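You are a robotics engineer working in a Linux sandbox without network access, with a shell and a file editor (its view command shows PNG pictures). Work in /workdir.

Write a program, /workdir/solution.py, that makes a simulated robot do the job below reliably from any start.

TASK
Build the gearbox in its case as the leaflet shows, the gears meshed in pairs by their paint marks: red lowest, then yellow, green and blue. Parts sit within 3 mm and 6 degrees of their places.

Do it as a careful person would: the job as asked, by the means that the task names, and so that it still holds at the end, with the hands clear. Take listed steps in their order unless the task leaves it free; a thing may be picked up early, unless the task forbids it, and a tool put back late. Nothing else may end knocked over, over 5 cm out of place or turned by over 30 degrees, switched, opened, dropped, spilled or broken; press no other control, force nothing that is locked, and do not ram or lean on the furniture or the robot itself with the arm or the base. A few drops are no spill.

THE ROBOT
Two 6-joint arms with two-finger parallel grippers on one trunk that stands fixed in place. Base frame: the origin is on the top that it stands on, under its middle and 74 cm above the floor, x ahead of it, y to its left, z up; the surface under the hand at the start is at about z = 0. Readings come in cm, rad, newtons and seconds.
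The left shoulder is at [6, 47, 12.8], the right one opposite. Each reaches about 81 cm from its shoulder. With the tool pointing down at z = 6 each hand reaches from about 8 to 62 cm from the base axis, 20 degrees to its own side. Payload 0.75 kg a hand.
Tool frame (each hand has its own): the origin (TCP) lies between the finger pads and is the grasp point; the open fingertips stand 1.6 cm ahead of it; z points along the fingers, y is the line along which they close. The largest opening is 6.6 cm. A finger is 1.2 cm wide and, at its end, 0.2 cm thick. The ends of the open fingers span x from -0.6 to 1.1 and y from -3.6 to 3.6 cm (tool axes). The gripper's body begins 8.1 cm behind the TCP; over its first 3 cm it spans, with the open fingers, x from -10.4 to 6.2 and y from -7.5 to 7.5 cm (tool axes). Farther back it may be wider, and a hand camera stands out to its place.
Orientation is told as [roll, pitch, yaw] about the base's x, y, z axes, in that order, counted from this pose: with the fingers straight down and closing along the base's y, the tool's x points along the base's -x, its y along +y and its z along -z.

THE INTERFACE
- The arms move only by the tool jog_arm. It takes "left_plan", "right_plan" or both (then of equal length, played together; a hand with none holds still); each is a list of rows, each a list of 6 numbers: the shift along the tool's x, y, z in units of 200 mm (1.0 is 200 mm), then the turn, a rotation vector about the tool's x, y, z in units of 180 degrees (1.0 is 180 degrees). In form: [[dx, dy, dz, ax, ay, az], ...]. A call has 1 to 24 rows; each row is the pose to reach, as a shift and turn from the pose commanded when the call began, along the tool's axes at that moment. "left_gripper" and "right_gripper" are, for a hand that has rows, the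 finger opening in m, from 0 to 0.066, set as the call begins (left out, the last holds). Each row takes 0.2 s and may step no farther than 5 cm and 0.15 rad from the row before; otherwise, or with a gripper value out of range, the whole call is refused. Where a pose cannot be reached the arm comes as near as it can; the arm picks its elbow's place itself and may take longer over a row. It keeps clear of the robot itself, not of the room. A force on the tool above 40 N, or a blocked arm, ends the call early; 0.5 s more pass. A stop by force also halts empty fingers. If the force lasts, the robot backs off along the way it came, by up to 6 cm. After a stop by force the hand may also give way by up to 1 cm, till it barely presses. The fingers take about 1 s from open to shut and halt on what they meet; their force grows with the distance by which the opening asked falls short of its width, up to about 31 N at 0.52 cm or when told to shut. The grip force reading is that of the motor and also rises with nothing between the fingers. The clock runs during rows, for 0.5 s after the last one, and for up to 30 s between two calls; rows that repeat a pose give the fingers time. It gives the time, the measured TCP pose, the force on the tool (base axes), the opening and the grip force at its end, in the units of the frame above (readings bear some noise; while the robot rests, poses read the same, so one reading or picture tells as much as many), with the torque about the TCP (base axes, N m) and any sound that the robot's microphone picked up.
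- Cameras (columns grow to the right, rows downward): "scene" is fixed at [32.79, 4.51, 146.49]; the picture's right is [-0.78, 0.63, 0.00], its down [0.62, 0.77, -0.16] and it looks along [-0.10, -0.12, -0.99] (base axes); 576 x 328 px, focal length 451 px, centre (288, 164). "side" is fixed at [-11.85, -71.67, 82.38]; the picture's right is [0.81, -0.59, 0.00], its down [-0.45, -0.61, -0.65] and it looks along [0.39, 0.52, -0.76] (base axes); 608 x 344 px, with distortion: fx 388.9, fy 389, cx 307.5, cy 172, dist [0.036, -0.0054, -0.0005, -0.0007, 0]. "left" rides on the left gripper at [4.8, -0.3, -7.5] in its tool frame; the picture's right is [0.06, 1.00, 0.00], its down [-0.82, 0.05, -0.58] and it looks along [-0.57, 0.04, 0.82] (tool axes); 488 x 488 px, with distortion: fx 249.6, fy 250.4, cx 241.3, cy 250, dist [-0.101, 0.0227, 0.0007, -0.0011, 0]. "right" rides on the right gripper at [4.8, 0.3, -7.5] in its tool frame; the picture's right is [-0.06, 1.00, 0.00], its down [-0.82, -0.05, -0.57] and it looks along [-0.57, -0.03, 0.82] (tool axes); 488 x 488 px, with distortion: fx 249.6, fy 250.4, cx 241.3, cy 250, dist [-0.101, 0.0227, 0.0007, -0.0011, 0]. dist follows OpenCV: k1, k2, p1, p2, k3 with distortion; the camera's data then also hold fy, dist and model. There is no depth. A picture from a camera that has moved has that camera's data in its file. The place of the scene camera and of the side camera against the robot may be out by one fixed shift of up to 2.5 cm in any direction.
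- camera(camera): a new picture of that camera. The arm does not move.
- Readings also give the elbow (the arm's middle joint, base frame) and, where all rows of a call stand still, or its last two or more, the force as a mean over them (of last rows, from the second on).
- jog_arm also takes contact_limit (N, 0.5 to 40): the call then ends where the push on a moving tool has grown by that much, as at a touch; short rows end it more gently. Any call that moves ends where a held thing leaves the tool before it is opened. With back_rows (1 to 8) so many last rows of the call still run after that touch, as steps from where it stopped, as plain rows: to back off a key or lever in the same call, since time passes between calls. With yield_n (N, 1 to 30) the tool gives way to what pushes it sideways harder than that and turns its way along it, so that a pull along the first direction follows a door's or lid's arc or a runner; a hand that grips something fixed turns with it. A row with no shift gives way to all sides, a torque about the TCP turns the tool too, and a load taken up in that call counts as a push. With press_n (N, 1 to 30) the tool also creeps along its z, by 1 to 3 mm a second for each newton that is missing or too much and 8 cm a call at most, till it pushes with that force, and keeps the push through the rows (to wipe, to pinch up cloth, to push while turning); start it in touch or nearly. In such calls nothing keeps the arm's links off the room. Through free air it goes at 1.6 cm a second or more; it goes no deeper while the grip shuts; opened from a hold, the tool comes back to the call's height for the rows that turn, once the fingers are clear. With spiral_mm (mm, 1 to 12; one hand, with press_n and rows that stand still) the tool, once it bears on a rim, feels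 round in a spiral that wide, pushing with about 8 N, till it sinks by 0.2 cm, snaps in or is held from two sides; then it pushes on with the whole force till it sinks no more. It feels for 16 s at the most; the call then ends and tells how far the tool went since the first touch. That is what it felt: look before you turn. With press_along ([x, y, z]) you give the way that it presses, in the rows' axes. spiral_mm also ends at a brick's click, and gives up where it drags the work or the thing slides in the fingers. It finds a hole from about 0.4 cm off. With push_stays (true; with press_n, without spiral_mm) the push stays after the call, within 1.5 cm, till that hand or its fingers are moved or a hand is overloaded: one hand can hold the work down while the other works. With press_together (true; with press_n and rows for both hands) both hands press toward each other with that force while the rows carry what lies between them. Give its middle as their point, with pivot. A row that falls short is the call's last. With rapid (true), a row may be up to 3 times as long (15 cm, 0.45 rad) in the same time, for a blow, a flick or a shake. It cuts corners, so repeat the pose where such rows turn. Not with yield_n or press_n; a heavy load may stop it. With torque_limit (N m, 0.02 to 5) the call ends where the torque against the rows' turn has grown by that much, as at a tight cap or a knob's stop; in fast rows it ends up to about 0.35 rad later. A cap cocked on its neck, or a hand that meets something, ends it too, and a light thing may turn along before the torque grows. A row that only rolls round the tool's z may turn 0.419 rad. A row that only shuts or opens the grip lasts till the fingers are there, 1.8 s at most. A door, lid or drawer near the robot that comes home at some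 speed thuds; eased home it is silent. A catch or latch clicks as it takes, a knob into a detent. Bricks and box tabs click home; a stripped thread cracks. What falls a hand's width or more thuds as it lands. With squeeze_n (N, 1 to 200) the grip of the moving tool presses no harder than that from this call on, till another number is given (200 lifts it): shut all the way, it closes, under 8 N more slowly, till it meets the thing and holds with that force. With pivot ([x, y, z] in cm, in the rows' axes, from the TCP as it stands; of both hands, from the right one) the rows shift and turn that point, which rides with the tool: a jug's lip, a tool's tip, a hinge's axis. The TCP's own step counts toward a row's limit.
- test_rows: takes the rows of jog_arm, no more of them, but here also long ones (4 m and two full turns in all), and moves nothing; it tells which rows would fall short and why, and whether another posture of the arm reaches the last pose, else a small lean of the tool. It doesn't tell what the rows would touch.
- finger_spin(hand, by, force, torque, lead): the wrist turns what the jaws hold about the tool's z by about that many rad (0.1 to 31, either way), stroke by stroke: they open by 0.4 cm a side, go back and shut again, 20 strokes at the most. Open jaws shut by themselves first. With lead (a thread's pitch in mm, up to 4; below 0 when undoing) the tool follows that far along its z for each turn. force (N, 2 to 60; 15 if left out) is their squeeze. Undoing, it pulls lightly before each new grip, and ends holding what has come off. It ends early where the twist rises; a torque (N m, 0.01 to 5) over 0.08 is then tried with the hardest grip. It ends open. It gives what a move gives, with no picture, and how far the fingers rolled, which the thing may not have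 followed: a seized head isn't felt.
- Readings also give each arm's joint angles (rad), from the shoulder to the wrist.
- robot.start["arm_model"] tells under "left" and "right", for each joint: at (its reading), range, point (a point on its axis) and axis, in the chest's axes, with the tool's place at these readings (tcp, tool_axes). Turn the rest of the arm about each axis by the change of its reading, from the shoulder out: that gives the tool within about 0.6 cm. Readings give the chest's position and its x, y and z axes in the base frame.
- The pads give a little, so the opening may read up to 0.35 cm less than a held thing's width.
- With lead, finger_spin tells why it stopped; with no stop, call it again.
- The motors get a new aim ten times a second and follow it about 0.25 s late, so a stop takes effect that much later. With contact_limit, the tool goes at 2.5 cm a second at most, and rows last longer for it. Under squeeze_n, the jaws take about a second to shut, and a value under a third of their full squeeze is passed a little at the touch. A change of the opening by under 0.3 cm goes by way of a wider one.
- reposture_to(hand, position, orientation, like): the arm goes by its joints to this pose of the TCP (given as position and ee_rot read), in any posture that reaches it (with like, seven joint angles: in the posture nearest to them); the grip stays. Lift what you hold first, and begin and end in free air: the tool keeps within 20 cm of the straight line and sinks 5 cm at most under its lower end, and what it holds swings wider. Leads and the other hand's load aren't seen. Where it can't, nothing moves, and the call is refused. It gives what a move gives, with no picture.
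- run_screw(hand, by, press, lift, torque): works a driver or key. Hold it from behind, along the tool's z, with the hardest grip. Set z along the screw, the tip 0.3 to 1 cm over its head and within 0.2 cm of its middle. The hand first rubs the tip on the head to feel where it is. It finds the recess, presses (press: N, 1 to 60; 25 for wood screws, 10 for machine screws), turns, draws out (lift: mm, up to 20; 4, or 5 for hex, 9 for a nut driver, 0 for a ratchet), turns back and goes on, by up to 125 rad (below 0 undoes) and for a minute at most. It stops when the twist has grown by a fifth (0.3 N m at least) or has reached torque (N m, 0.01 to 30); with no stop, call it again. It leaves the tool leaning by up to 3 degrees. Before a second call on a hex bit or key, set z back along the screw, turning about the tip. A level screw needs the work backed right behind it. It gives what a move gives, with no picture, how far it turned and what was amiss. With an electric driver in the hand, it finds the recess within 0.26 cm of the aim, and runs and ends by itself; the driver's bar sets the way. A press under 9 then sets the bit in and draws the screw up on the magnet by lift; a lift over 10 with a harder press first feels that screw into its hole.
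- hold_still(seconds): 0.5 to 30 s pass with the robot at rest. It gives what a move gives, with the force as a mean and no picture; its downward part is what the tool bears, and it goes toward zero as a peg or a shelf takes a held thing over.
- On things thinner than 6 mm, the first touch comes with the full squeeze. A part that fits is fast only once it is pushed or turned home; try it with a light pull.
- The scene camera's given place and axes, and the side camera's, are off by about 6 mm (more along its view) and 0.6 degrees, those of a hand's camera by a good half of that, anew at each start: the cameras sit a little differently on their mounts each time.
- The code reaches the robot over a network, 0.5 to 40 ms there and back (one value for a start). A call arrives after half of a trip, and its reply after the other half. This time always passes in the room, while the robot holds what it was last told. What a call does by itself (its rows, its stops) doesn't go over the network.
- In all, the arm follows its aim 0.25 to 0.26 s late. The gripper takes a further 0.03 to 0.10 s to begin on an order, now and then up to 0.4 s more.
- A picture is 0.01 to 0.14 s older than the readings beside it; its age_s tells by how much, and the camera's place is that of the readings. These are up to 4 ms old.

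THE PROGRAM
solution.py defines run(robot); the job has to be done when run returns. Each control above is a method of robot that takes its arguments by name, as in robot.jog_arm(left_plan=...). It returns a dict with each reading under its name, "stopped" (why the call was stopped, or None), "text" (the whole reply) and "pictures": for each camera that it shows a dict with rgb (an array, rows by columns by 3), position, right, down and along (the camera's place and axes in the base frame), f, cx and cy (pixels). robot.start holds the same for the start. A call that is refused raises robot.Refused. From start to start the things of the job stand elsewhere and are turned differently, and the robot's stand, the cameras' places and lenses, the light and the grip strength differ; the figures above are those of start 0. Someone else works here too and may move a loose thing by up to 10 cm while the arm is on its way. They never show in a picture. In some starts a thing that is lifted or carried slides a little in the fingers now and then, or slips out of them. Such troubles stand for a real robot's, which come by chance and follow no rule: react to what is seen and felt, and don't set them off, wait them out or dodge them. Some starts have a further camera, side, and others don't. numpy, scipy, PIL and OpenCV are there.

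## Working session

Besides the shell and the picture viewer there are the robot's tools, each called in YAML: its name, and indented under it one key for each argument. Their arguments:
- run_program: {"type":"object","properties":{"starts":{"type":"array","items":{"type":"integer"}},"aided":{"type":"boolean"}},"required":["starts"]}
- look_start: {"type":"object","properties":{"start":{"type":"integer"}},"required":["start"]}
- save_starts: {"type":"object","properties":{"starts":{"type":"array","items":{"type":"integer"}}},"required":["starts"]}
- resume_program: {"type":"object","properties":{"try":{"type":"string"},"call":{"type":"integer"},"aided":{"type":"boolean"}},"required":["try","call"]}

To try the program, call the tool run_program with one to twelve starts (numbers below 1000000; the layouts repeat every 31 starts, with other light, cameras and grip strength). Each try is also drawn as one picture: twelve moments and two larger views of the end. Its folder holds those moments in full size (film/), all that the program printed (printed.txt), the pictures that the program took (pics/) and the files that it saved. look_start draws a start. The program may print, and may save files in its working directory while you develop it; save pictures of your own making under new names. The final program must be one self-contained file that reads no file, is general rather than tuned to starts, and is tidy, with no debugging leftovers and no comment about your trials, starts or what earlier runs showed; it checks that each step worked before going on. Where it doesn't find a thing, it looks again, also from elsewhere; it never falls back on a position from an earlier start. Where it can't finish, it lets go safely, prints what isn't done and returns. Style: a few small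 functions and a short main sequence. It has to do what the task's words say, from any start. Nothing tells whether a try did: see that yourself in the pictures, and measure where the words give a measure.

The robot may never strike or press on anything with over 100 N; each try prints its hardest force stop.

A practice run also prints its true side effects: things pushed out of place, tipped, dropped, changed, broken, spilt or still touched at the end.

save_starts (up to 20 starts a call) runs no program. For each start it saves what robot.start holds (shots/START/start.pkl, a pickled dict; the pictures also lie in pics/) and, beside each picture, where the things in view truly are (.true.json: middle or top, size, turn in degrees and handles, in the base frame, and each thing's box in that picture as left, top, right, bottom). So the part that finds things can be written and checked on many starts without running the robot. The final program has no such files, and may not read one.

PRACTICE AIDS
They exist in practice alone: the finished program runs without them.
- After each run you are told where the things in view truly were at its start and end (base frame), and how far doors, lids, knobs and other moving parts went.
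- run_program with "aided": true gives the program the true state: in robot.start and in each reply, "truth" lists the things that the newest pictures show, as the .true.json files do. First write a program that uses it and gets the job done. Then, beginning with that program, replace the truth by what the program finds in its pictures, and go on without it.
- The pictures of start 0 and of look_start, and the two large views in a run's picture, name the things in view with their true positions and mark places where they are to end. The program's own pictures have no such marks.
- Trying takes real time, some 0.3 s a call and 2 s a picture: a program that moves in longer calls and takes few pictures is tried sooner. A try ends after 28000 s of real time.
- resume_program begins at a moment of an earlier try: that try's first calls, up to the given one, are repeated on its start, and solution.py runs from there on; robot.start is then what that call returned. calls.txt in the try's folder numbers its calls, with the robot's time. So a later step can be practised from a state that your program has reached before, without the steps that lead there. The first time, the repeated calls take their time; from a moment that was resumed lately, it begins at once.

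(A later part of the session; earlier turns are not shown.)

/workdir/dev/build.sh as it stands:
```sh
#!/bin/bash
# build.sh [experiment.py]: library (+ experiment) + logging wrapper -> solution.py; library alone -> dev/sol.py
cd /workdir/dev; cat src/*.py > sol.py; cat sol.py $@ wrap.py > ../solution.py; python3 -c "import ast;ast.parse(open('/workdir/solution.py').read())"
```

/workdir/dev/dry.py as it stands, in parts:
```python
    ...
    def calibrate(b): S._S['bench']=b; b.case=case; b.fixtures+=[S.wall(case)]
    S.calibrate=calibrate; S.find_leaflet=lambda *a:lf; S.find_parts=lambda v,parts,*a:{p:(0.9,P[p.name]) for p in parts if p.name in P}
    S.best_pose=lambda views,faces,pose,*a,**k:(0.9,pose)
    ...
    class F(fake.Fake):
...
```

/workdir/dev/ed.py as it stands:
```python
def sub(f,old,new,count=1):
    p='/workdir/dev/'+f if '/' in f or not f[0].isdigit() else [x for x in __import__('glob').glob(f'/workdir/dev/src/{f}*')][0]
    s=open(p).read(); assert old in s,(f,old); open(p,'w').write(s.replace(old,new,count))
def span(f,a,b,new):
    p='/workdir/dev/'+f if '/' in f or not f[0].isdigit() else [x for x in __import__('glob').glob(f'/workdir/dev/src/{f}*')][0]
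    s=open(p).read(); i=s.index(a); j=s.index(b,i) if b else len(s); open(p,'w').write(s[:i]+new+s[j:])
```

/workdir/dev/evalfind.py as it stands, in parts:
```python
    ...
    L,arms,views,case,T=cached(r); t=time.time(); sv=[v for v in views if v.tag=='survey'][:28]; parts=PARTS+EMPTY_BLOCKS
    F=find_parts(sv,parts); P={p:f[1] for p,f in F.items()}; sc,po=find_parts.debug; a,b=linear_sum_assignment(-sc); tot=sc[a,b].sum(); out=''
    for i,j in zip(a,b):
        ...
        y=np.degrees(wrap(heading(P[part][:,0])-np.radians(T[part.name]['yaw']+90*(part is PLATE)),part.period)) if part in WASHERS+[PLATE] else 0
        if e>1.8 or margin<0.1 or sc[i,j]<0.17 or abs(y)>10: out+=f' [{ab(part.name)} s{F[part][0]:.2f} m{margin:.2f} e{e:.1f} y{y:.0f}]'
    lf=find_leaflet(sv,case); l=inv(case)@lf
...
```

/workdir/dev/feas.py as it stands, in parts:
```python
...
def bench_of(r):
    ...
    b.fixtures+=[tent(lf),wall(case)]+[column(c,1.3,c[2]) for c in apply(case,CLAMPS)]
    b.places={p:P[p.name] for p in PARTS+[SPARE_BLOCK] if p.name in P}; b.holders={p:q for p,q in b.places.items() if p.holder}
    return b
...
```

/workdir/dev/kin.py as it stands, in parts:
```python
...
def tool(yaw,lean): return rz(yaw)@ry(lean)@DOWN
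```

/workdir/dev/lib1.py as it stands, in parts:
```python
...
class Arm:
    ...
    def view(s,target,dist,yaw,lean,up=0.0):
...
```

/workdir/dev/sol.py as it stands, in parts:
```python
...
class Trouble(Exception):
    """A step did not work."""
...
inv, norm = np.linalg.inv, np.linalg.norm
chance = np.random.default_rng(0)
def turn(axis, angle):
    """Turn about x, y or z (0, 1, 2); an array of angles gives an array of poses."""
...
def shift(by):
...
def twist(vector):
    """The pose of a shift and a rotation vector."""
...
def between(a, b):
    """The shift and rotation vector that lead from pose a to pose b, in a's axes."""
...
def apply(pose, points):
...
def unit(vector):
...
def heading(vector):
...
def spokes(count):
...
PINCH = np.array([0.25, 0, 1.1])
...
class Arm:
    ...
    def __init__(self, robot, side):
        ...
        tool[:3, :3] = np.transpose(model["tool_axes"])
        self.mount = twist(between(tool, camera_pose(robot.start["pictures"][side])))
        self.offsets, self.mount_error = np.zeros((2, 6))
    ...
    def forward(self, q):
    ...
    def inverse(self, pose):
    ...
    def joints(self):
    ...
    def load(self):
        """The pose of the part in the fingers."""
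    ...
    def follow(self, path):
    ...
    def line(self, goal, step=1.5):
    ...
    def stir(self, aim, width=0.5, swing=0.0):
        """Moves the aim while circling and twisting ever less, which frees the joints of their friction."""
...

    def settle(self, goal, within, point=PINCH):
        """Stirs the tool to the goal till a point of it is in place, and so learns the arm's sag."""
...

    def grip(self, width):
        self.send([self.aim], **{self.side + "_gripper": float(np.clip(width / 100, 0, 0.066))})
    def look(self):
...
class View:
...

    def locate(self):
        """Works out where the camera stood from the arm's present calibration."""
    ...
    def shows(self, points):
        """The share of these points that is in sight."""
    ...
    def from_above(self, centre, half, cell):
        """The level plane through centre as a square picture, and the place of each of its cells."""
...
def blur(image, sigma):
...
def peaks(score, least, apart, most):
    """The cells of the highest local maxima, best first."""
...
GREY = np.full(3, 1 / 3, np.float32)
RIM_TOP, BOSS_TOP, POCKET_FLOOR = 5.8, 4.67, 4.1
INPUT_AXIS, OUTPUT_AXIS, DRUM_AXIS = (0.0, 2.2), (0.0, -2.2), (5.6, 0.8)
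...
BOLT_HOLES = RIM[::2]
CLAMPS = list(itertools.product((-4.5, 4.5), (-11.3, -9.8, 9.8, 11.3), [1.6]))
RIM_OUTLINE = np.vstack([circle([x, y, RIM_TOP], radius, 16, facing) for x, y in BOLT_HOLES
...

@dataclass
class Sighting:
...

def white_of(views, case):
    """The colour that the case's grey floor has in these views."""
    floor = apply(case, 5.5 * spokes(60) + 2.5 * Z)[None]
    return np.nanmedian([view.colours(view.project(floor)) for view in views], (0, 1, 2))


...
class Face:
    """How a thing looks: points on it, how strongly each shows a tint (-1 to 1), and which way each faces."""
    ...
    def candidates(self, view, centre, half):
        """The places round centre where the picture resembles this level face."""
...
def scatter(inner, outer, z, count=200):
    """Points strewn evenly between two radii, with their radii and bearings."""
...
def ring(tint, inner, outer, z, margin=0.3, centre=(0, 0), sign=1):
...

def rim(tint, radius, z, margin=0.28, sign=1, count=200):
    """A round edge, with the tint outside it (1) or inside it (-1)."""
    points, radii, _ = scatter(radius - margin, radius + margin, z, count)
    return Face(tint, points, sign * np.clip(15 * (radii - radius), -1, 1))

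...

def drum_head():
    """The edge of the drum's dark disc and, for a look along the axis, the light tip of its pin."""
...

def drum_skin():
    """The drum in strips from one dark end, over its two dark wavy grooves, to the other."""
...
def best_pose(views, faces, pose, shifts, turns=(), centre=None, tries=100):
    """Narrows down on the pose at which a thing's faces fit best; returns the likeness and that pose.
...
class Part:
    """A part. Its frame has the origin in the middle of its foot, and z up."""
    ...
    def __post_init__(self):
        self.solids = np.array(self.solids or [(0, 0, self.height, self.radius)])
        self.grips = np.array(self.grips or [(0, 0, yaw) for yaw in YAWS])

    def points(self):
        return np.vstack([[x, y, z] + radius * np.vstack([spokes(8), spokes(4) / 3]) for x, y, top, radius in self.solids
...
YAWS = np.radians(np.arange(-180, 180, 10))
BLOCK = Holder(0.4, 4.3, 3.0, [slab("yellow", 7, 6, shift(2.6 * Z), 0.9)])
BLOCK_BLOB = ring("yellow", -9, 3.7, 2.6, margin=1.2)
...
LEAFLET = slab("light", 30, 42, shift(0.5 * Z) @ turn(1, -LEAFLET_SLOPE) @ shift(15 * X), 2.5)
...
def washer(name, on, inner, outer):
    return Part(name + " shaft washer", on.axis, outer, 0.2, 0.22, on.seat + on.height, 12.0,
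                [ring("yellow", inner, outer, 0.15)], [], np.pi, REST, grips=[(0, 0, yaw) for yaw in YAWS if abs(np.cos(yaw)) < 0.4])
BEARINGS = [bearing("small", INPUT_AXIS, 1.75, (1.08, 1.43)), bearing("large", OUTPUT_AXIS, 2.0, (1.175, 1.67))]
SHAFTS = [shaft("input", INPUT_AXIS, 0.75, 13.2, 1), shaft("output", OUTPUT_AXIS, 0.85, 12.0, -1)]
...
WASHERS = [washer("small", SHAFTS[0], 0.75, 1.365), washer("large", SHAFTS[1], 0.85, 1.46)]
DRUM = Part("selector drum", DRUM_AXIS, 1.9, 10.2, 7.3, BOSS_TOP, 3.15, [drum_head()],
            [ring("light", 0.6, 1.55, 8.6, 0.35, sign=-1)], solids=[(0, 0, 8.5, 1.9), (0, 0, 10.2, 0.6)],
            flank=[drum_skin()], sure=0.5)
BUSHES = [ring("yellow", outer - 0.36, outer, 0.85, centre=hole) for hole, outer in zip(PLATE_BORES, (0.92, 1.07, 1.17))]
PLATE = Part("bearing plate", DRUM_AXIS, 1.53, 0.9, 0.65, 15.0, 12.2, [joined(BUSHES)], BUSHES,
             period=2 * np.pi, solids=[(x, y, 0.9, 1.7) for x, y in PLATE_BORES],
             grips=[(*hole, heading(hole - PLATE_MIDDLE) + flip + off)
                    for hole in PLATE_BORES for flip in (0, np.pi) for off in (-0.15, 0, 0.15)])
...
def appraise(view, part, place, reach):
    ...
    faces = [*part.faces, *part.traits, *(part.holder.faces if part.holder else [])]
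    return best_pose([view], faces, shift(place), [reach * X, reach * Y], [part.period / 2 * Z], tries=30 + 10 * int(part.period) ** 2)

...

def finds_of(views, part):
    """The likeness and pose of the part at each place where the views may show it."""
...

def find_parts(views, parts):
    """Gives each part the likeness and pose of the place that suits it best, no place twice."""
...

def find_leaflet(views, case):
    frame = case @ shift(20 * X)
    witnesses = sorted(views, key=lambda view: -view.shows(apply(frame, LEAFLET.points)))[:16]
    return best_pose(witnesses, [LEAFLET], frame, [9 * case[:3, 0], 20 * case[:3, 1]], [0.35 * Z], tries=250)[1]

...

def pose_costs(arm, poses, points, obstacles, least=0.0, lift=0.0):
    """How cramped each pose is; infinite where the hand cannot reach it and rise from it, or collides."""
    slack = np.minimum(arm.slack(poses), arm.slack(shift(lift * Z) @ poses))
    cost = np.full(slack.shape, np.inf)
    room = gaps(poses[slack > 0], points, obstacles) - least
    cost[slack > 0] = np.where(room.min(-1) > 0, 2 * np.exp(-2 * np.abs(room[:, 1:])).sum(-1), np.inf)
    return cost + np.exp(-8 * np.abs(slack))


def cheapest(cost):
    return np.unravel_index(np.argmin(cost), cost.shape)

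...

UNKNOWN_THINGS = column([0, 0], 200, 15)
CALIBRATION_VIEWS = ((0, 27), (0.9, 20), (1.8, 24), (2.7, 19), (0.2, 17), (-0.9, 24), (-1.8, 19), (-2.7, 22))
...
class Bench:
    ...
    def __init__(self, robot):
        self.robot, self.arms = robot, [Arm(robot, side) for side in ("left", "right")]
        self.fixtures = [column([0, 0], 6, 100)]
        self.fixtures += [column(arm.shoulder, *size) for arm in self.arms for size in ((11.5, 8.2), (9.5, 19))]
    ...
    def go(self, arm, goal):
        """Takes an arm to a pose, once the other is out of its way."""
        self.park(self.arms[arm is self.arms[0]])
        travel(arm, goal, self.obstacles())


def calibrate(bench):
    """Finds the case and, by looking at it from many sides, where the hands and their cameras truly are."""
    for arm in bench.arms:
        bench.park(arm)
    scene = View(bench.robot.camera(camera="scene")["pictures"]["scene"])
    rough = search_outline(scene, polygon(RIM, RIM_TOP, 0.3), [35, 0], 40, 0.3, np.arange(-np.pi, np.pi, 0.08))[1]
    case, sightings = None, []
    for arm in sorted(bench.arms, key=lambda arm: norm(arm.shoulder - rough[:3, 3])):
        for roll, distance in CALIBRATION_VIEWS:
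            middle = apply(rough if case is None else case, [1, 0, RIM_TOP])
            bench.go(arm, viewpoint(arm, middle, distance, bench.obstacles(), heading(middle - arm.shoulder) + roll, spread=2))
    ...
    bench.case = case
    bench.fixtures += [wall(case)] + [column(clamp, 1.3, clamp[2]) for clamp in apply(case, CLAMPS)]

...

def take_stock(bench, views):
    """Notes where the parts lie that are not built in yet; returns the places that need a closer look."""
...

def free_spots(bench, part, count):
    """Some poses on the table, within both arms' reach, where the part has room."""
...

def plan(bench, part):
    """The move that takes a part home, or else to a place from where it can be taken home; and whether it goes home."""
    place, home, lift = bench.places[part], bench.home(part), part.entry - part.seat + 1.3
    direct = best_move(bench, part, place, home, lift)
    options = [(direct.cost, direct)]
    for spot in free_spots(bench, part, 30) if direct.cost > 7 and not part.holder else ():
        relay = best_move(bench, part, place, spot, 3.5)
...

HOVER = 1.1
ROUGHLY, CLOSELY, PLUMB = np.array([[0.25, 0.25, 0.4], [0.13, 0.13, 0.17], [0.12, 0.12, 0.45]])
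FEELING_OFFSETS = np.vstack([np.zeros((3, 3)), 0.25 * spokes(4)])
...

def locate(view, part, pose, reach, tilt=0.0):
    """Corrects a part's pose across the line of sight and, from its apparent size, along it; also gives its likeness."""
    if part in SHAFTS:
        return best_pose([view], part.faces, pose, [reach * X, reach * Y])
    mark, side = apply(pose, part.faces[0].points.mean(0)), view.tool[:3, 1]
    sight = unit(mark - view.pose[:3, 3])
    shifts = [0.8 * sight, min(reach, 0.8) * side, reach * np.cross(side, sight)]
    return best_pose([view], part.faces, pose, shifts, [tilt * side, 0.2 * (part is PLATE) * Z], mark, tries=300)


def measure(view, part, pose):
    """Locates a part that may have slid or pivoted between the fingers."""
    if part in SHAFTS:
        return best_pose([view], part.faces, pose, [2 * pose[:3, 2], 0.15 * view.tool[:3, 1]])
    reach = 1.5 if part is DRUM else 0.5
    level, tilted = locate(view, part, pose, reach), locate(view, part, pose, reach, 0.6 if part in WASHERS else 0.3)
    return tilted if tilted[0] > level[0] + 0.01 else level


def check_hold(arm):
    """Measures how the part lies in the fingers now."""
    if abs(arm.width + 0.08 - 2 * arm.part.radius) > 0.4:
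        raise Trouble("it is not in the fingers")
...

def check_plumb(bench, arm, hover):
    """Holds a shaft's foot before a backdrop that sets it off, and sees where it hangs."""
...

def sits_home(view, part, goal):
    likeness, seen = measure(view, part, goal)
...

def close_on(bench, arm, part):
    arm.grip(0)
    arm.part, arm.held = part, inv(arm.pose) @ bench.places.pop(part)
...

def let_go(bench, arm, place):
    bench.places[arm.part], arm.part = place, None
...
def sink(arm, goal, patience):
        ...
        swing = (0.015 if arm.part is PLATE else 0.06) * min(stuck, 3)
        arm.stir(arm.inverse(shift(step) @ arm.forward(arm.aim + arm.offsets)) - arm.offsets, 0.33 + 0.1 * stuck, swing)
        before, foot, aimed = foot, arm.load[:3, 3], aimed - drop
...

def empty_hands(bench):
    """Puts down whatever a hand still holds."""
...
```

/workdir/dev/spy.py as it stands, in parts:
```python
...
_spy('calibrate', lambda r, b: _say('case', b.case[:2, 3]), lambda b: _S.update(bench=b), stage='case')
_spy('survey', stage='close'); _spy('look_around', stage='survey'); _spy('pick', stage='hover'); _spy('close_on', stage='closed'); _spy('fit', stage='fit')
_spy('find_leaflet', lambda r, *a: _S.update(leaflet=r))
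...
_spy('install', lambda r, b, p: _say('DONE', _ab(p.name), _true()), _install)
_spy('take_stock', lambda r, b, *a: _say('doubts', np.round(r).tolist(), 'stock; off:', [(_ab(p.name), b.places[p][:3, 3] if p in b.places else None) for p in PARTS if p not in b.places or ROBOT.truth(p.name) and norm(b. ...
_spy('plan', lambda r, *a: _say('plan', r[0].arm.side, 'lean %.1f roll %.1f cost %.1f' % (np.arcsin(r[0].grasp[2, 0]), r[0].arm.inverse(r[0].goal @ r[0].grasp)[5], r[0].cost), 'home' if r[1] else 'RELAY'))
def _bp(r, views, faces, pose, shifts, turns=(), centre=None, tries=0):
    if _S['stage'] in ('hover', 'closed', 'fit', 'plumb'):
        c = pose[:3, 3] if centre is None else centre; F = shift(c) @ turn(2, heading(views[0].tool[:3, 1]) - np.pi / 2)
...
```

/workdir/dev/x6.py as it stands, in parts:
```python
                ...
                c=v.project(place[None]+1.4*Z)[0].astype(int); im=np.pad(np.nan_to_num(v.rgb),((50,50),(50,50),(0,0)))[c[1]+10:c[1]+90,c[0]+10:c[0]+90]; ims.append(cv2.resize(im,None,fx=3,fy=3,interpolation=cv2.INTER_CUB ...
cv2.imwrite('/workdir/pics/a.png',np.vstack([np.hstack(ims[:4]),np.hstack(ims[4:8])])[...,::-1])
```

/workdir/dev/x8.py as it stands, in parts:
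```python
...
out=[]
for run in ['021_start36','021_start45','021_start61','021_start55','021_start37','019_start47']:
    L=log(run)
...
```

```bash
cd /workdir/dev; python3 - <<'E'
from ed import *
span('45','def drum_head','def drum_skin','')
sub('45','''def rim(tint, radius, z, margin=0.28, sign=1, count=200):
    """A round edge, with the tint outside it (1) or inside it (-1)."""
    points, radii, _ = scatter(radius - margin, radius + margin, z, count)
    return Face(tint, points, sign * np.clip(15 * (radii - radius), -1, 1))''','''def rim(tint, radius, z, margin=0.28, sign=1, weight=1.0):
    """A round edge, with the tint outside it (1) or inside it (-1)."""
    points, radii, _ = scatter(radius - margin, radius + margin, z)
    return Face(tint, points, sign * np.clip(15 * (radii - radius), -1, 1), weight)''')
span('50','DRUM = Part','BUSHES =','''DRUM_DISC, DRUM_SKIN, DRUM_TIP = rim("light", 1.6, 8.9, 0.2), drum_skin(), rim("plain", 0.4, 10.2, 0.15, -1, 0.3)
DRUM = Part("selector drum", DRUM_AXIS, 1.9, 10.2, 7.3, BOSS_TOP, 3.1, [DRUM_DISC, DRUM_SKIN, DRUM_TIP],
            [ring("light", 0.6, 1.55, 8.9, 0.35, sign=-1)], np.pi, solids=[(0, 0, 8.9, 1.9), (0, 0, 10.2, 0.6)],
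            flank=[DRUM_SKIN], sure=0.45)
''')
span('80','def locate','def check_hold','''def locate(view, part, pose, reach, tilt=0.0):
    """Corrects a part's pose across the line of sight and, from its apparent size, along it; also gives its likeness."""
    if part in SHAFTS:
        return best_pose([view], part.faces, pose, [reach * X, reach * Y])
    mark, side = apply(pose, part.faces[0].points.mean(0)), view.tool[:3, 1]
    sight = unit(mark - view.pose[:3, 3])
    shifts = [0.8 * sight, min(reach, 0.8) * side, reach * np.cross(side, sight)]
    turns = [{DRUM: 1.6, PLATE: 0.2}.get(part, 0) * pose[:3, 2], tilt * side]
    likeness, found = best_pose([view], part.faces, pose, shifts, turns, mark, tries=500 if tilt or part is DRUM else 300)
    return likeness, found @ turn(2, -between(pose, found)[5] * (part is DRUM))


def measure(view, part, pose):
    """Locates a part that may have slid or pivoted between the fingers."""
    if part in SHAFTS:
        return best_pose([view], part.faces, pose, [2 * pose[:3, 2], 0.15 * view.tool[:3, 1]])
    reach = 1.5 if part is DRUM else 0.5
    level, tilted = locate(view, part, pose, reach), locate(view, part, pose, reach, 0.9 if part in WASHERS else 0.3)
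    return tilted if tilted[0] > level[0] + 0.015 else level


''')
E
./build.sh spy.py; cat > x7.py <<'E'
from views import *
from sol import *
import time; t0=time.time()
V=stored('drum'); E=[]
for v in V[int(sys.argv[1])::2]:
    t=v.truth[DRUM.name]; pose=v.state['places'].get(DRUM.name); held=pose is None
    if held:
        if t['tilt']>90 or t['tilt']>10 and v.run<'020': continue
        pose=v.tool@v.arm.held; s,q=measure(v,DRUM,pose)
    else: s,q=locate(v,DRUM,pose,0.8)
    dz=apply(q,5.1*Z)[2]-t['centre'][2]; tl=np.degrees(np.arccos(min(q[2,2],1)))-t['tilt']
    tip=best_pose([v],[DRUM_TIP],q@shift(0.15*Z),[0.25*q[:3,2]]); ln=between(q,tip[1])[2]
    if held: E.append((s,dz,tl))
    if s<0.6 or abs(dz)>.25 or abs(tl)>1.6 or t['tilt']==90: print(f"{v.run} {v.i} {v.tag} {held} T{t['tilt']:3d} {s:.2f} dz {dz:+.2f} tilt {tl:+.1f} tip {tip[0]:.2f} {ln:+.2f}")
print(np.mean(E,0),np.std(E,0),time.time()-t0)
E
python3 x7.py 0 > /tmp/w/o0 & python3 x7.py 1; wait; cat /tmp/w/o0
```

```text
019_start38 545 hover False T  0 0.57 dz -0.06 tilt +0.0 tip 0.84 +0.11
019_start38 550 hover True T  1 0.52 dz +0.13 tilt -0.9 tip 0.68 +0.10
019_start50 617 hover False T  0 0.79 dz -0.26 tilt +0.0 tip 0.78 -0.00
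021_start39 616 after False T  0 0.40 dz -0.03 tilt +0.7 tip 0.71 +0.00
021_start39 632 after False T  0 0.40 dz -0.03 tilt +0.9 tip 0.71 +0.01
021_start39 647 after False T  0 0.33 dz -0.06 tilt +0.9 tip 0.68 +0.00
021_start39 663 after False T  0 0.38 dz -0.03 tilt +1.0 tip 0.65 -0.01
021_start39 683 after False T  0 0.52 dz -0.07 tilt +1.3 tip 0.61 +0.00
021_start45 710 hover False T 90 0.75 dz -0.02 tilt +0.0 tip 0.82 -0.01
021_start45 717 hover False T 90 0.67 dz -0.03 tilt +0.0 tip 0.77 +0.01
021_start55 690 hover False T 90 0.28 dz +0.56 tilt +0.0 tip 0.33 +0.28
021_start55 788 hover False T 90 0.54 dz +0.01 tilt +0.0 tip 0.65 +0.27
021_start55 878 after False T 90 0.20 dz +3.81 tilt -88.9 tip 0.60 +0.03
021_start57 604 after False T  0 0.48 dz -0.04 tilt +1.2 tip 0.56 +0.02
021_start61 671 fit True T  4 0.73 dz -0.20 tilt -1.9 tip 0.71 +0.03
021_start61 769 hover False T 90 0.16 dz +3.11 tilt -90.0 tip 0.37 +0.02
021_start61 863 hover False T 90 0.60 dz -0.14 tilt +0.0 tip 0.77 +0.24
021_start61 888 after False T180 0.65 dz -0.37 tilt -179.4 tip 0.82 +0.13
[ 0.732  0.002 -0.166] [0.06  0.07  0.678] 71.8278284072876
019_start38 548 hover False T  0 0.53 dz +0.07 tilt +0.0 tip 0.77 +0.09
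019_start47 595 fit True T  7 0.70 dz +0.04 tilt -2.3 tip 0.67 -0.04
019_start47 724 hover False T 90 0.28 dz +4.87 tilt -90.0 tip 0.28 +0.23
021_start37 799 hover False T 90 0.14 dz +3.05 tilt -90.0 tip 0.26 -0.04
021_start45 618 hover False T 90 0.16 dz +3.00 tilt -90.0 tip 0.16 -0.01
021_start45 713 hover False T 90 0.75 dz +0.00 tilt +0.0 tip 0.82 -0.01
021_start55 784 hover False T 90 0.52 dz -0.06 tilt +0.0 tip 0.71 +0.32
021_start55 791 hover False T 90 0.57 dz -0.09 tilt +0.0 tip 0.79 +0.18
021_start61 654 fit True T  5 0.75 dz -0.14 tilt -2.1 tip 0.72 +0.02
021_start61 859 hover False T 90 0.61 dz -0.01 tilt +0.0 tip 0.81 +0.18
021_start61 867 hover False T 90 0.70 dz -0.08 tilt +0.0 tip 0.79 +0.12
[ 0.73  -0.024 -0.296] [0.035 0.058 0.761] 75.10190725326538
```

```bash
cd /workdir/dev; tail -22 ../runs/021_start33/out.txt | cut -c1-220; python3 x9.py 021_start33 0 870 | grep -i 'stopped\|force [0-9a-z]' | cut -c1-150; python3 x9.py 021_start33 355 362; python3 x9.py 021_start33 614 621 | cut -c1-150;  python3 x9.py 021_start37 400 408 | cut -c1-150
```

```text
      see hover 0.97 [-0.02 -0.03 -0.03] 
[758 1240s]   closed 2.55 T[28.4, 41.8, 1.5] tilt 0 z[1.4, 1.6]
      see hover 0.94 [-0.1  -0.01  0.13] 
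      see hover 0.94 [-0.   -0.01  0.05] [-0.   -0.02  0.  ]
      see fit 0.94 [ 0.02 -0.01 -0.01] 
      see fit 0.94 [-0.09 -0.01  0.08] [ 0.    0.02 -0.  ]
[766 1254s]   settle 3 [ 0.  -0.  -0.1] T[32.1, 7.1, 16.1] tilt 0 z[16.0, 16.2]
[776 1274s]   sink [3.6  3.27 3.04 2.9  2.58 2.52 2.51 2.49 2.48] T[32.1, 7.0, 14.6] tilt 38 z[13.4, 15.8]
      see fit 0.35 [ 0.64 -0.37  0.22] 
      see fit 0.36 [ 0.02 -0.25  0.54] [ 0.    0.22 -0.  ]
The small shaft washer: it is not to be seen in the fingers.
[784 1288s]   settle 2 [ 0.15  0.12 -0.15] T[15.4, 12.2, 0.9] tilt 40 z[-0.3, 2.1]
[788 1295s]   sink [1.87 1.47 1.48] T[15.3, 11.9, 0.5] tilt 16 z[-0.1, 1.0]
The small shaft washer: no hand can take it to its place.
[851 1362s] doubts [] stock; off: []
[851 1362s] plan left lean -0.1 roll 0.6 cost 2.9 home
      see hover 0.95 [ 0.66 -0.46 -0.87] 
[857 1400s]   settle 1 [0.09 0.03 0.19] T[15.2, 11.9, 0.1] tilt 0 z[0.0, 0.2]
      see hover 0.97 [ 0.18 -0.05 -0.42] 
[864 1412s]   settle 5 [0.1  0.02 0.29] T[15.2, 11.9, 0.1] tilt 0 z[0.0, 0.2]
      see hover 0.97 [ 0.01  0.02 -0.02] 
The small shaft washer: the left arm was stopped (stopped in row 6 (left hand): the force on the tool passed its limit at 40 N (the readings are from after the stop); the commanded pose is now the measured one).
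355 right 1 [10.31, -6.49, 1.66] [ 1.25  0.31  2.    0.64  0.79 -1.76] [-1.1, -4.2, -0.5] 
356 right 5 [10.35, -6.58, 5.05] [ 1.25  0.24  1.96  0.58  0.89 -1.66] [1.0, 0.4, -4.8] 
357 left 1 [31.88, 44.32, 24.14] [ 0.12 -0.34  1.87 -0.02  1.59 -0.01] [1.9, -0.6, 2.5] clock: 569.5 left_position: [31.88, 44.32, 24.14] left_ee_rot: [0.022, -0.016, -0.124] left_wrist_force: [1.9, -0.6, 2.5] left_mean force: [2.1, -0.76, 0.44] left_torque: [0.0, 0.13, 0.0] left_width: 5.94 left_finger_force: 0.0 left_joint angles: [0.12, -0.337, 0.0, 1.874, -0.023, 1.59, -0.005] left_elbow: [1.69, 47.49, 43.09] r
358 right 14 [10.35, -6.6, 17.29] [ 1.25  0.08  1.72  0.46  1.25 -1.41] [1.2, -0.6, -5.1] 
359 left 1 [31.78, 44.3, 24.1] [ 0.12 -0.34  1.87 -0.02  1.59 -0.01] [-2.6, -0.9, -1.5] 
360 right 24 [32.33, -44.23, 24.04] [ 0.12 -0.32  1.87 -0.02  1.58 -0.03] [5.8, 0.6, 2.0] 
361 right 1 [32.27, -44.34, 24.05] [ 0.12 -0.32  1.87 -0.02  1.58 -0.02] [4.8, 0.9, 1.1] 
614 right 1 [32.67, -9.34, 2.05] [ 0.9   0.37  1.82  0.2   0.68 -0.73] [-2.9, -3.6, -0.6] 
615 right 5 [32.42, -9.58, 5.07] [ 0.9   0.32  1.79  0.18  0.79 -0.7 ] [0.4, -0.9, -5.4] 
616 left 1 [31.95, 44.31, 24.41] [ 0.11 -0.34  1.87 -0.    1.59 -0.01] [2.3, -0.5, 2.5] clock: 1010.8 left_position: [31.95, 44.31, 24.41] left_ee_rot
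617 right 14 [32.18, -9.83, 17.09] [ 0.9   0.19  1.53  0.14  1.21 -0.63] [0.4, -0.4, -3.7] 
618 left 1 [31.93, 44.44, 24.37] [ 0.11 -0.34  1.87 -0.01  1.59 -0.01] [-1.0, 0.3, 0.2] 
619 right 14 [32.61, -44.03, 24.04] [ 0.14 -0.31  1.86 -0.03  1.58 -0.02] [6.0, 1.2, 2.5] 
620 left 5 [25.66, 53.31, 28.97] [-0.3  -0.49  1.83 -0.01  1.79 -0.01] [1.2, -1.4, -3.1] 
400 right 1 [34.97, -23.17, 2.04] [ 0.67  0.13  2.2   0.08  0.5  -0.28] [-3.1, -3.0, 0.3] 
401 right 5 [34.7, -23.37, 5.36] [ 0.67  0.05  2.16  0.07  0.64 -0.27] [-0.1, -0.4, -3.7] 
403 left 1 [32.06, 44.71, 23.74] [ 0.07 -0.33  1.88  0.03  1.59 -0.02] [1.3, 0.7, 0.9] clock: 637.2 left_position: [32.06, 44.71, 23.74] left_ee_rot: 
404 right 14 [34.66, -23.67, 17.45] [ 0.67 -0.11  1.9   0.03  1.1  -0.22] [0.4, -0.8, -3.8] 
405 left 1 [32.05, 44.7, 23.72] [ 0.07 -0.33  1.88  0.03  1.59 -0.02] [1.3, -0.2, 0.3] 
406 right 9 [32.16, -44.5, 23.22] [ 0.13 -0.31  1.88 -0.04  1.58  0.02] [0.4, -0.9, -3.6] 
407 left 5 [27.08, 51.97, 28.61] [-0.24 -0.45  1.81  0.01  1.79  0.02] [-0.1, -0.6, -3.1] 
```

```bash
cd /workdir/dev; cat > x7.py <<'E'
from views import *
np.set_printoptions(precision=3,suppress=True,linewidth=200)
A=[]
for run in ['021_start31','021_start35','021_start39','021_start57','021_start45']:
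    L=log(run); A+=[a['sag'] for l in L if 'state' in l for a in l['state']['arms']]
A=np.unique(np.array(A),axis=0); print(len(A)); print(np.percentile(A,[0,2,50,98,100],axis=0))
L=log('021_start33'); print([l['state']['arms'][0]['sag'] for l in L[850:] if 'state' in l])
E
python3 x7.py; python3 x9.py 021_start33 856 868 | cut -c1-110
```

```text
255
[[-0.01  -0.036 -0.026 -0.039 -0.013 -0.022]
 [-0.003 -0.026 -0.022 -0.011 -0.01  -0.012]
 [ 0.002 -0.012 -0.012  0.     0.001  0.002]
 [ 0.009  0.011  0.     0.011  0.01   0.018]
 [ 0.012  0.017  0.003  0.017  0.015  0.034]]
[array([-0.003, -0.014, -0.005, -0.014, -0.004,  0.005]), array([-0.003, -0.014, -0.005, -0.014, -0.004,  0.005]), array([-0.004, -0.009, -0.006, -0.017, -0.004,  0.009]), array([-0.006,  0.018, -0.004, -0.022, -0.037,  0.006])]
856 left 4 [15.46, 11.52, 3.84] [ 1.3   0.15  2.05  0.03  0.83 -0.48] [0.9, -1.2, 2.3] 
857 left 8 [15.3, 11.71, 3.09] [ 1.3   0.17  2.06  0.03  0.81 -0.48] [-0.4, 0.1, -0.4] 
859 left 1 [15.32, 11.38, 2.24] [ 1.3   0.19  2.06  0.03  0.79 -0.48] [-0.7, 0.1, 2.7] 
860 left 8 [14.97, 11.65, 1.77] [ 1.31  0.2   2.07  0.03  0.79 -0.48] [-1.6, 5.3, 7.6] 
861 left 8 [15.05, 11.62, 1.77] [ 1.31  0.2   2.07  0.04  0.78 -0.47] [-2.8, 5.5, 14.3] 
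862 left 8 [15.15, 11.59, 1.75] [ 1.3   0.2   2.07  0.04  0.78 -0.48] [-3.1, 8.9, 19.6] 
863 left 8 [15.23, 11.53, 1.77] [ 1.3   0.2   2.07  0.03  0.78 -0.49] [-0.7, 7.7, 21.3] 
864 left 8 [15.21, 11.53, 1.78] [ 1.31  0.2   2.07  0.03  0.77 -0.48] [-1.7, 13.2, 25.6] 
866 left 1 [15.22, 11.53, 1.78] [ 1.3   0.2   2.07  0.03  0.77 -0.49] [-3.4, 16.1, 24.2] 
867 left 8 [15.2, 11.55, 1.78] [ 1.3   0.2   2.07  0.03  0.78 -0.48] [0.6, -0.9, 2.1] clock: 1414.0 left_posit
```

```bash
cd /workdir/dev; python3 - <<'E'
from views import *
L=log('021_start36'); t=L[125]['r']['text']; print(t[t.index('left hand out'):][:400])
im=L[0]['r']['pictures']; print(im.keys())
fs=sorted(glob.glob('/workdir/runs/021_start36/film/*')); print([f.split('/')[-1] for f in fs])
im=cv2.imread(fs[-1]); cv2.imwrite('/workdir/pics/a.png',cv2.resize(im,(800,int(800*im.shape[0]/im.shape[1]))))
E
```

```text
left hand out of reach, approached as far as the arm can: row 4 (row 4: the arm would meet the robot's body; short by 0.9 cm and 0.0 rad)
right_position: [31.83, -44.23, 24.01]
right_ee_rot: [0.029, -0.007, 0.054]
right_wrist_force: [1.9, 0.3, 0.0]
right_torque: [0.04, -0.02, 0.06]
right_width: 6.6
right_finger_force: 0.2
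right_joint angles: [0.084, -0.333, 0.0, 1.874, 0.03, 1.592, 0.03]
right_elb
dict_keys(['scene', 'right', 'left', 'side'])
['00_0s.png', '01_6s.png', '02_24s.png', '03_39s.png', '04_52s.png', '05_75s.png', '06_86s.png', '07_105s.png', '08_118s.png', '09_162s.png', '10_194s.png', '11_237s.png']
```

View /workdir/pics/a.png

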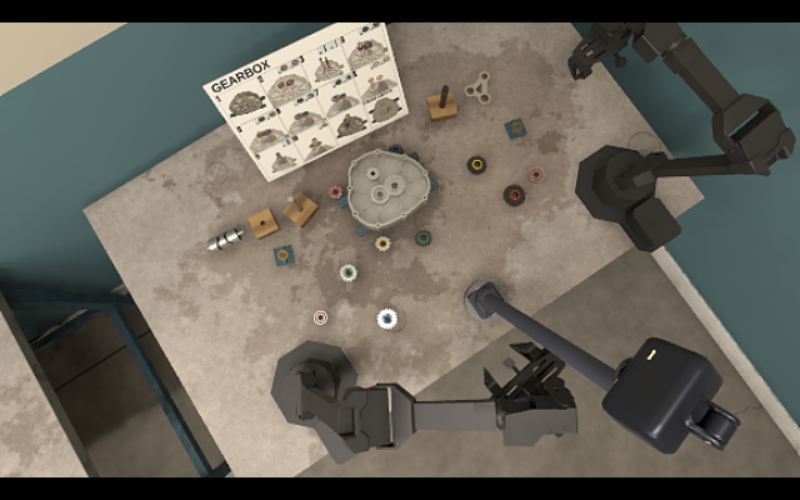

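```bash
cd /workdir/dev; cp -r src /tmp/src_021; python3 - <<'E'
from ed import *
span('20','    def settle','    def grip','''    def nudge(self, step, width, swing=0.0):
        self.stir(self.inverse(shift(step) @ self.forward(self.aim + self.offsets)) - self.offsets, width, swing)

    def settle(self, goal, within, point=PINCH):
        """Stirs the tool to the goal till a point of it is in place or is borne, and so learns the arm's sag."""
        if self.slack(goal) < -0.08:
            raise Trouble(f"the {self.side} hand does not reach")
        self.line(shift(0.3 * Z) @ goal)
        sag, borne = self.sag, 0
        for _ in range(5):
            self.stir(self.inverse(goal) - self.offsets + sag)
            sag = sag + 0.7 * (np.clip(self.aim - self.motors, -0.04, 0.04) - sag)
            error = apply(self.pose, point) - apply(goal, point)
            borne += error[2] > 0.3
            if borne == 3:
                return self.follow(self.joints[None])
            if norm(error / within) < 1:
                break
        self.sag = sag

''')
sub('40','''def white_of''','''def white_of'''); sub('40','\n\n\n\ndef white_of','\n\n\ndef white_of')
sub('40','''CLAMPS = list(itertools.product((-4.5, 4.5), (-11.3, -9.8, 9.8, 11.3), [1.6]))''','''CLAMPS = list(itertools.product((-4.5, 4.5), (-11.3, -9.8, 9.8, 11.3), [1.6], [1.3]))
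CASE_SOLIDS = [(0.8, 0, 2.5, 9), (*INPUT_AXIS, 4.3, 2.5), (*OUTPUT_AXIS, 4.3, 2.7), (*DRUM_AXIS, 4.3, 1.6), *CLAMPS]''')
sub('50','''        self.grips = np.array(self.grips or [(0, 0, yaw) for yaw in YAWS])
''','''        self.grips = np.array(self.grips or [(0, 0, yaw) for yaw in YAWS])
        self.badge = [*self.traits, *self.faces][0]
''')
sub('50','0.2, 0.22, on.seat','0.2, 0.8, on.seat')
span('50','def finds_of','    lift =','''def finds_laid_out(views, part):
    """The likeness and pose of the part at each place where the views may show it as it is laid out."""
    face, reach = (BLOCK_BLOB, 1.2) if part.holder is BLOCK else (part.badge, 0.4)
''')
span('50','def find_parts','def find_leaflet','''def finds_tumbled(views, part, centre):
    """The likeness and pose of the part wherever round centre it may rest on something, level or aslant."""
    faces, badge = [*part.faces, *part.traits], part.badge.points[0, 2] * Z
    for view, lift in itertools.product(views[:2], (1, 4, 7, 10)):
        for place in part.badge.candidates(view, np.r_[centre[:2], lift], 17):
            showing = witnesses(views, place + badge + 1.5 * spokes(12))
            if len(showing) < 2:
                continue
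            shifts = [1.7 * unit(place + badge - view.pose[:3, 3]), 0.15 * X, 0.15 * Y]
            likeness, pose = best_pose(showing, [part.badge], shift(place), shifts, [0.7 * X, 0.7 * Y], place + badge)
            mark = apply(pose, badge)
            for guess, tilt in ((shift(mark - badge), 0), (pose, 0.15)) if likeness > 0.5 else ():
                turns = [part.period / 2 * guess[:3, 2], tilt * X, tilt * Y]
                likeness, found = best_pose(showing, faces, guess, [0.05 * X, 0.05 * Y, 0.2 * Z], turns, mark, 60 + part.tries)
                yield likeness - 0.1 * tilt, found


def finds_lying(views, part, place):
    """The likeness and pose of the part, if it lay on its side at this place."""
    centre = np.r_[place[:2], part.radius]
    showing = witnesses(views, centre + 3 * spokes(12))
    for yaw in np.arange(4) * np.pi / 4 if showing else ():
        pose = shift(centre) @ turn(2, yaw) @ turn(1, np.pi / 2) @ shift(-part.height / 2 * Z)
        yield best_pose(showing, part.flank, pose, [2.5 * X, 2.5 * Y], [0.5 * Z, 1.6 * pose[:3, 2]], centre, tries=400)


def find_parts(views, parts):
    """Gives each part the pose at the place that suits it best, no place twice."""
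    finds = [(row, *find) for row, part in enumerate(parts) for find in finds_laid_out(views, part) if find[0] > part.sure - 0.1]
    finds.sort(key=lambda find: find[1])
    merits, found = np.zeros((len(parts), len(finds))), {}
    for (row, likeness, pose), spot in zip(finds, groups([pose[:3, 3] for *_, pose in finds], 3)):
        merits[row, spot], found[row, spot] = likeness - parts[row].sure + 0.1, pose
    return {parts[pair[0]]: found[pair] for pair in zip(*linear_sum_assignment(-merits)) if pair in found}


def find_part(views, part, place, others):
    """The likeness and pose of the part near a place, however it lies there; the other parts' places are known."""
    finds = list(finds_laid_out(views, part))
    finds += finds_tumbled(views, part, place) if part not in SHAFTS else []
    finds += finds_lying(views, part, place) if part.flank else []
    taken = np.vstack([apply(pose, other.solids[:, :3]) for other, pose in others.items()])
    finds = [find for find in finds if norm(taken - apply(find[1], part.height * Z), axis=1).min() > 1.2]
    return max(finds, key=lambda find: find[0], default=(0, None))


def strays(views, obstacles):
    """The places on the table where something shows that is none of the known obstacles."""
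    layers = []
    for view in views:
        image, places = view.from_above(np.array([55, 0, 2]), 62, 0.25)
        light = np.log(image @ GREY + 15)
        light[norm(places - view.pose[:3, 3], axis=2) > 55] = np.nan
        layers.append(blur((light - blur(light, 2)) ** 2, 4)[::3, ::3])
    contrast, places = np.sort(layers, 0)[1], places[::3, ::3]
    free = gaps(shift(places - 2 * Z), np.zeros((1, 3)), obstacles)[..., 1:].min(-1) > 1
    return places[peaks(contrast * (free & (places[..., 0] > 2)), 0, 5, 4)]


''')
sub('50','tries=30 + 10 * int(part.period) ** 2)','tries=part.tries)')
sub('50','''        self.badge = [*self.traits, *self.faces][0]
''','''        self.badge, self.tries = [*self.traits, *self.faces][0], 30 + 10 * int(self.period) ** 2
''')
sub('50','''    witnesses = sorted(views, key=lambda view: -view.shows(apply(frame, LEAFLET.points)))[:16]
    return best_pose(witnesses,''','''    showing = sorted(views, key=lambda view: -view.shows(apply(frame, LEAFLET.points)))[:16]
    return best_pose(showing,''')
span('60','def pose_costs','def cheapest','''def pose_costs(arm, poses, points, obstacles, least=0.0, lift=0.0):
    """How cramped each pose is; infinite where the hand cannot reach it and rise from it, or does more than graze."""
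    slack = np.minimum(arm.slack(poses), arm.slack(shift(lift * Z) @ poses))
    cost = np.full(slack.shape, np.inf)
    room = gaps(poses[slack > 0], points, obstacles) - least
    nearness = 2 * np.exp(-2 * np.abs(room[:, 1:])).sum(-1) - 40 * np.minimum(room, 0).sum(-1)
    cost[slack > 0] = np.where(room.min(-1) > -0.35, nearness, np.inf)
    return cost + np.exp(-8 * np.abs(slack))


''')
sub('70','''        self.fixtures = [column([0, 0], 6, 100)]''','''        self.busy = self.arms[0]
        self.fixtures = [column([0, 0], 6, 100), column([-10, 0], 9, 100)]''')
sub('70','''        self.park(self.arms[arm is self.arms[0]])
        travel(arm, goal, self.obstacles())
''','''        self.park(self.arms[arm is self.arms[0]])
        self.busy = arm
        travel(arm, goal, self.obstacles())

    def look_at(self, place, targets, distance, yaw=None):
        """Pictures taken above these targets by the arm that is nearest to the place, as far as it gets there."""
        arm, views = min(self.arms, key=lambda arm: norm(arm.shoulder - place)), []
        for target in targets:
            with suppress(Trouble):
                self.go(arm, viewpoint(arm, target, distance, self.obstacles(), yaw))
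                arm.grip(6.6)
                views.append(arm.look())
        return views
''')
sub('70','''[column(clamp, 1.3, clamp[2]) for clamp in apply(case, CLAMPS)]''','''[column(apply(case, [x, y, 0]), radius, top) for x, y, top, radius in CASE_SOLIDS]''')
span('70','def take_stock','@dataclass','''def right_way_round(bench, pose):
    """Tells the lying drum's ends apart by their pins: the longer one is its foot."""
    ends, excess = [pose, pose @ shift(10.5 * Z) @ turn(0, np.pi)], [0.12, 0.12]
    for k, end in enumerate(ends):
        for view in bench.look_at(pose[:3, 3], [apply(end, 19 * Z)], 10, heading(-end[:3, 2])):
            likeness, end = locate(view, DRUM, end, 0.8)
            sharpness, tip = best_pose([view], [DRUM_TIP], end @ shift(0.15 * Z), [0.25 * end[:3, 2]])
            if min(likeness, sharpness) > DRUM.sure:
                excess[k] = between(end, tip)[2]
    return ends[np.argmin(excess)]


def seek(bench, part, places):
    """Looks closely at one place after another till the part shows; tells whether it did."""
    for place in places:
        likeness, pose = find_part(bench.look_at(place, place + 5 * spokes(3), 23), part, place, bench.places)
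        if likeness > max(part.sure, 0.5):
            bench.places[part] = right_way_round(bench, pose) if part is DRUM and pose[2, 2] < 0.3 else pose
            return True
    return False


def survey(bench, sought=None):
    """Looks over the whole table, and then closely for the sought part and for any that did not show."""
    views = look_around(bench)
    if not bench.places:
        bench.fixtures.append(tent(find_leaflet(views, bench.case)))
    bench.places = find_parts(views, [part for part in PARTS + EMPTY_BLOCKS if part not in bench.built])
    bench.holders = {part: pose for part, pose in bench.places.items() if part.holder} | bench.holders
    bench.places.update({part: bench.home(part) for part in bench.built})
    for part in PARTS:
        if part is sought or part not in bench.places:
            hints = [bench.places.pop(part)[:3, 3]] if part in bench.places else []
            seek(bench, part, [*hints, *strays(views, bench.obstacles() + [bench.over_case()])])


''')
span('70','def free_spots','def plan','''def free_spots(bench, part, pose, count):
    """Some poses on the table, within both arms' reach, where the part has room; on its side if it is so now."""
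    spots = shift(chance.uniform([12, -25, 0], [42, 25, 0], (400, 3))) @ turn(2, chance.uniform(-np.pi, np.pi, 400))
    if pose[2, 2] < 0.3:
        spots = spots @ shift(part.radius * Z - pose[:3, 3]) @ pose
    room = gaps(spots, part.points(), bench.obstacles(part) + [bench.over_case()])[:, 1:].min(1)
    return spots[np.argsort(-np.minimum(room, 4))[:count]]


def handiest(bench, arm, goals, lift):
    """The one of these poses of the held part that cramps the hand least."""
    poses = goals @ inv(arm.held)
    cost = pose_costs(arm, poses, hand_points(arm.width + 0.7), bench.obstacles(), -PRESS * (arm.part in WASHERS), lift)
    return goals[np.argmin(cost + 0.1 * np.abs(arm.inverse(poses)[:, 5] - arm.joints[5]))]


''')
sub('70','''free_spots(bench, part, 30) if direct.cost > 7 and not part.holder else ()''','''free_spots(bench, part, place, 30) if direct.cost > 9 and not part.holder else ()''')
sub('70','''    place, home, lift = bench.places[part], bench.home(part), part.entry - part.seat + 1.3
''','''    place, home, lift = bench.places[part], bench.home(part), part.entry - part.seat + HOVER + 0.2
''')
sub('70','UNKNOWN_THINGS =','HOVER, PRESS = 1.1, 0.6\nUNKNOWN_THINGS =')
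sub('80','HOVER = 1.1\n','')
sub('80','''* pose[:3, 2], tilt * side]''','''* pose[:3, 2], tilt * side]
    turns += [0.1 * np.cross(side, Z)] if tilt and part is not DRUM else []''')
span('80','def check_hold','def check_plumb','''def gauge(arm):
    """Measures how the part lies in the fingers now; tells whether it showed there."""
    view = arm.look()
    likeness, pose = measure(view, arm.part, view.tool @ arm.held)
    if likeness > arm.part.sure:
        arm.held = inv(view.tool) @ pose
    return likeness > arm.part.sure


def check_hold(arm):
    if abs(arm.width + 0.08 - 2 * arm.part.radius) > 0.4 or not gauge(arm):
        raise Trouble("it is not in the fingers as it should be")


''')
span('80','def sits_home','def let_go','''def is_home(bench, part, pose):
    """Whether the part, at this pose, is on its axis, all the way down and level."""
    marks = part.solids[:, :3] * [1, 1, 0]
    errors = (apply(pose, marks) - apply(bench.home(part), marks)) * [0.5, 0.5, 1]
    return norm(errors, axis=1).max() < 0.5 and norm(pose[:2, 2]) < 0.1


def close_on(bench, arm, part):
    """Shuts the fingers, which square the part and centre it between them."""
    arm.grip(0)
    held = inv(arm.pose) @ bench.places.pop(part)
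    arm.part, arm.held = part, shift(PINCH) @ twist(np.r_[0, 0, 0, held[1, 2] * np.cross(Y, held[:3, 2])]) @ shift(-PINCH) @ held
    if part is not PLATE:
        arm.held[1, 3] = 0


''')
sub('80','''    close_on(bench, arm, part)
    rise(arm, 5''','''    if part in WASHERS:
        arm.nudge(-PRESS * Z, 0.3)
    close_on(bench, arm, part)
    rise(arm, 5''')
sub('80','''        arm.stir(arm.inverse(shift(step) @ arm.forward(arm.aim + arm.offsets)) - arm.offsets, 0.33 + 0.1 * stuck, swing)''','''        arm.nudge(step, 0.33 + 0.1 * stuck, swing)''')
span('80','def fit','def run','''def fit(bench, arm, part):
    """Feels the held part onto its shaft or into its pocket, and lets go once it is all the way down."""
    lift, in_pocket = part.entry - part.seat + HOVER, part in (*BEARINGS, DRUM, PLATE)
    for offset in FEELING_OFFSETS:
        goal = handiest(bench, arm, bench.home(part) @ turn(2, YAWS * (part is not PLATE)), lift)
        hover = shift(lift * Z) @ goal
        bench.go(arm, raised(arm, hover @ inv(arm.held), 2))
        check_hold(arm)
        if part in SHAFTS:
            check_plumb(bench, arm, hover)
        arm.settle(shift(offset) @ hover @ inv(arm.held), PLUMB, arm.held[:3, 3])
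        sink(arm, goal[:3, 3] + offset, 4)
        if in_pocket:
            gauge(arm)
        if is_home(bench, part, arm.load):
            let_go(bench, arm, goal)
            rise(arm, lift + 0.5)
            if best_pose([arm.look()], part.faces[:1], goal, [0.2 * X, 0.2 * Y])[0] < 0.3:
                raise Trouble("it is not to be seen in its place")
            return
        rise(arm, max(hover[2, 3] + 0.5 - arm.load[2, 3], 1))
        check_hold(arm)
    raise Trouble("it does not go home")


def back_off(bench, part):
    """After a mishap, takes the hand up from the work and feels whether it still holds the part."""
    arm = bench.busy
    bench.places.pop(part, None)
    with suppress(Trouble):
        arm.grip(0 if arm.part else max(arm.width, 2 * part.radius))
    if arm.width < 0.5:
        arm.part = None
    with suppress(Trouble):
        rise(arm, max(19 - arm.pose[2, 3], 0))


def empty_hand(bench):
    arm = bench.busy
    if arm.part:
        set_down(bench, arm, handiest(bench, arm, free_spots(bench, arm.part, arm.load, 100), 3.5))


def search(bench, part):
    """Looks for a lost part under the hand, then in the case, then all over the table."""
    if not seek(bench, part, [bench.busy.pose[:3, 3] * [1, 1, 0], apply(bench.case, [1, 0, 4])]):
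        survey(bench, part)
    if part not in bench.places:
        raise Trouble("it is nowhere to be seen")


def install(bench, part):
    """Takes one step after another, from wherever the part is, till it is home."""
    for _ in range(12):
        try:
            empty_hand(bench)
            if part not in bench.places:
                search(bench, part)
            if is_home(bench, part, bench.places[part]):
                return bench.built.append(part)
            move, goes_home = plan(bench, part)
            pick(bench, part, move)
            if goes_home:
                fit(bench, move.arm, part)
            else:
                set_down(bench, move.arm, move.goal)
        except Trouble as trouble:
            print(f"The {part.name}: {trouble}.")
            back_off(bench, part)
    raise Trouble(f"the {part.name} could not be fitted")


''')
sub('80','empty_hands(bench)','empty_hand(bench)')
sub('spy.py',"_spy('survey', stage='close'); ","_spy('seek', stage='close'); _spy('right_way_round', lambda r, b, p: _say('drum', r[:3, 3], r[:3, 2], _true(DRUM)), stage='ends'); ")
sub('spy.py',"_spy('take_stock', lambda r, b, *a: _say('doubts', np.round(r).tolist(), 'stock; off:',","_spy('find_part', lambda r, v, p, c, o: _say('find', _ab(p.name), 'at', c, len(v), '%.2f' % r[0], *([r[1][:3, 3], r[1][:3, 2]] if r[0] else []), _true(p)))\n_spy('survey', lambda r, b, *a: _say('stock; off:',")
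sub('spy.py',"('hover', 'closed', 'fit', 'plumb')","('hover', 'closed', 'fit', 'plumb', 'ends')")
sub('dry.py',"{p:(0.9,P[p.name]) for","{p:P[p.name] for")
sub('evalfind.py',"P={p:f[1] for p,f in F.items()}","P=F"); sub('evalfind.py',"s{F[part][0]:.2f}","s{sc[i,j]+part.sure-.1:.2f}")
E
./build.sh spy.py; cd /tmp/w; (time PYTHONPATH=$PYTHONPATH:/workdir/dev python3 /workdir/dev/dry.py 013_start8) & cd /workdir/dev; python3 evalfind.py 0 013_start5 x 014_start38 x 014_start47 x 013_start26; wait
```

```text
013_start8 857 594 The gearbox is built.
013_start5 79 empty 1 leaf [17.7  3.3] -0.09  sd MISSING
014_start38 79 empty 1 leaf [19.   0.5] -0.01 
014_start47 63 empty 1 leaf [18.7  1.7] -0.01 
013_start26 57 empty 1 leaf [ 16.1 -11.2] 0.19  [is s0.59 m0.11 e1.0 y0]
real	0m3.858s
user	0m3.511s
sys	0m0.215s
```

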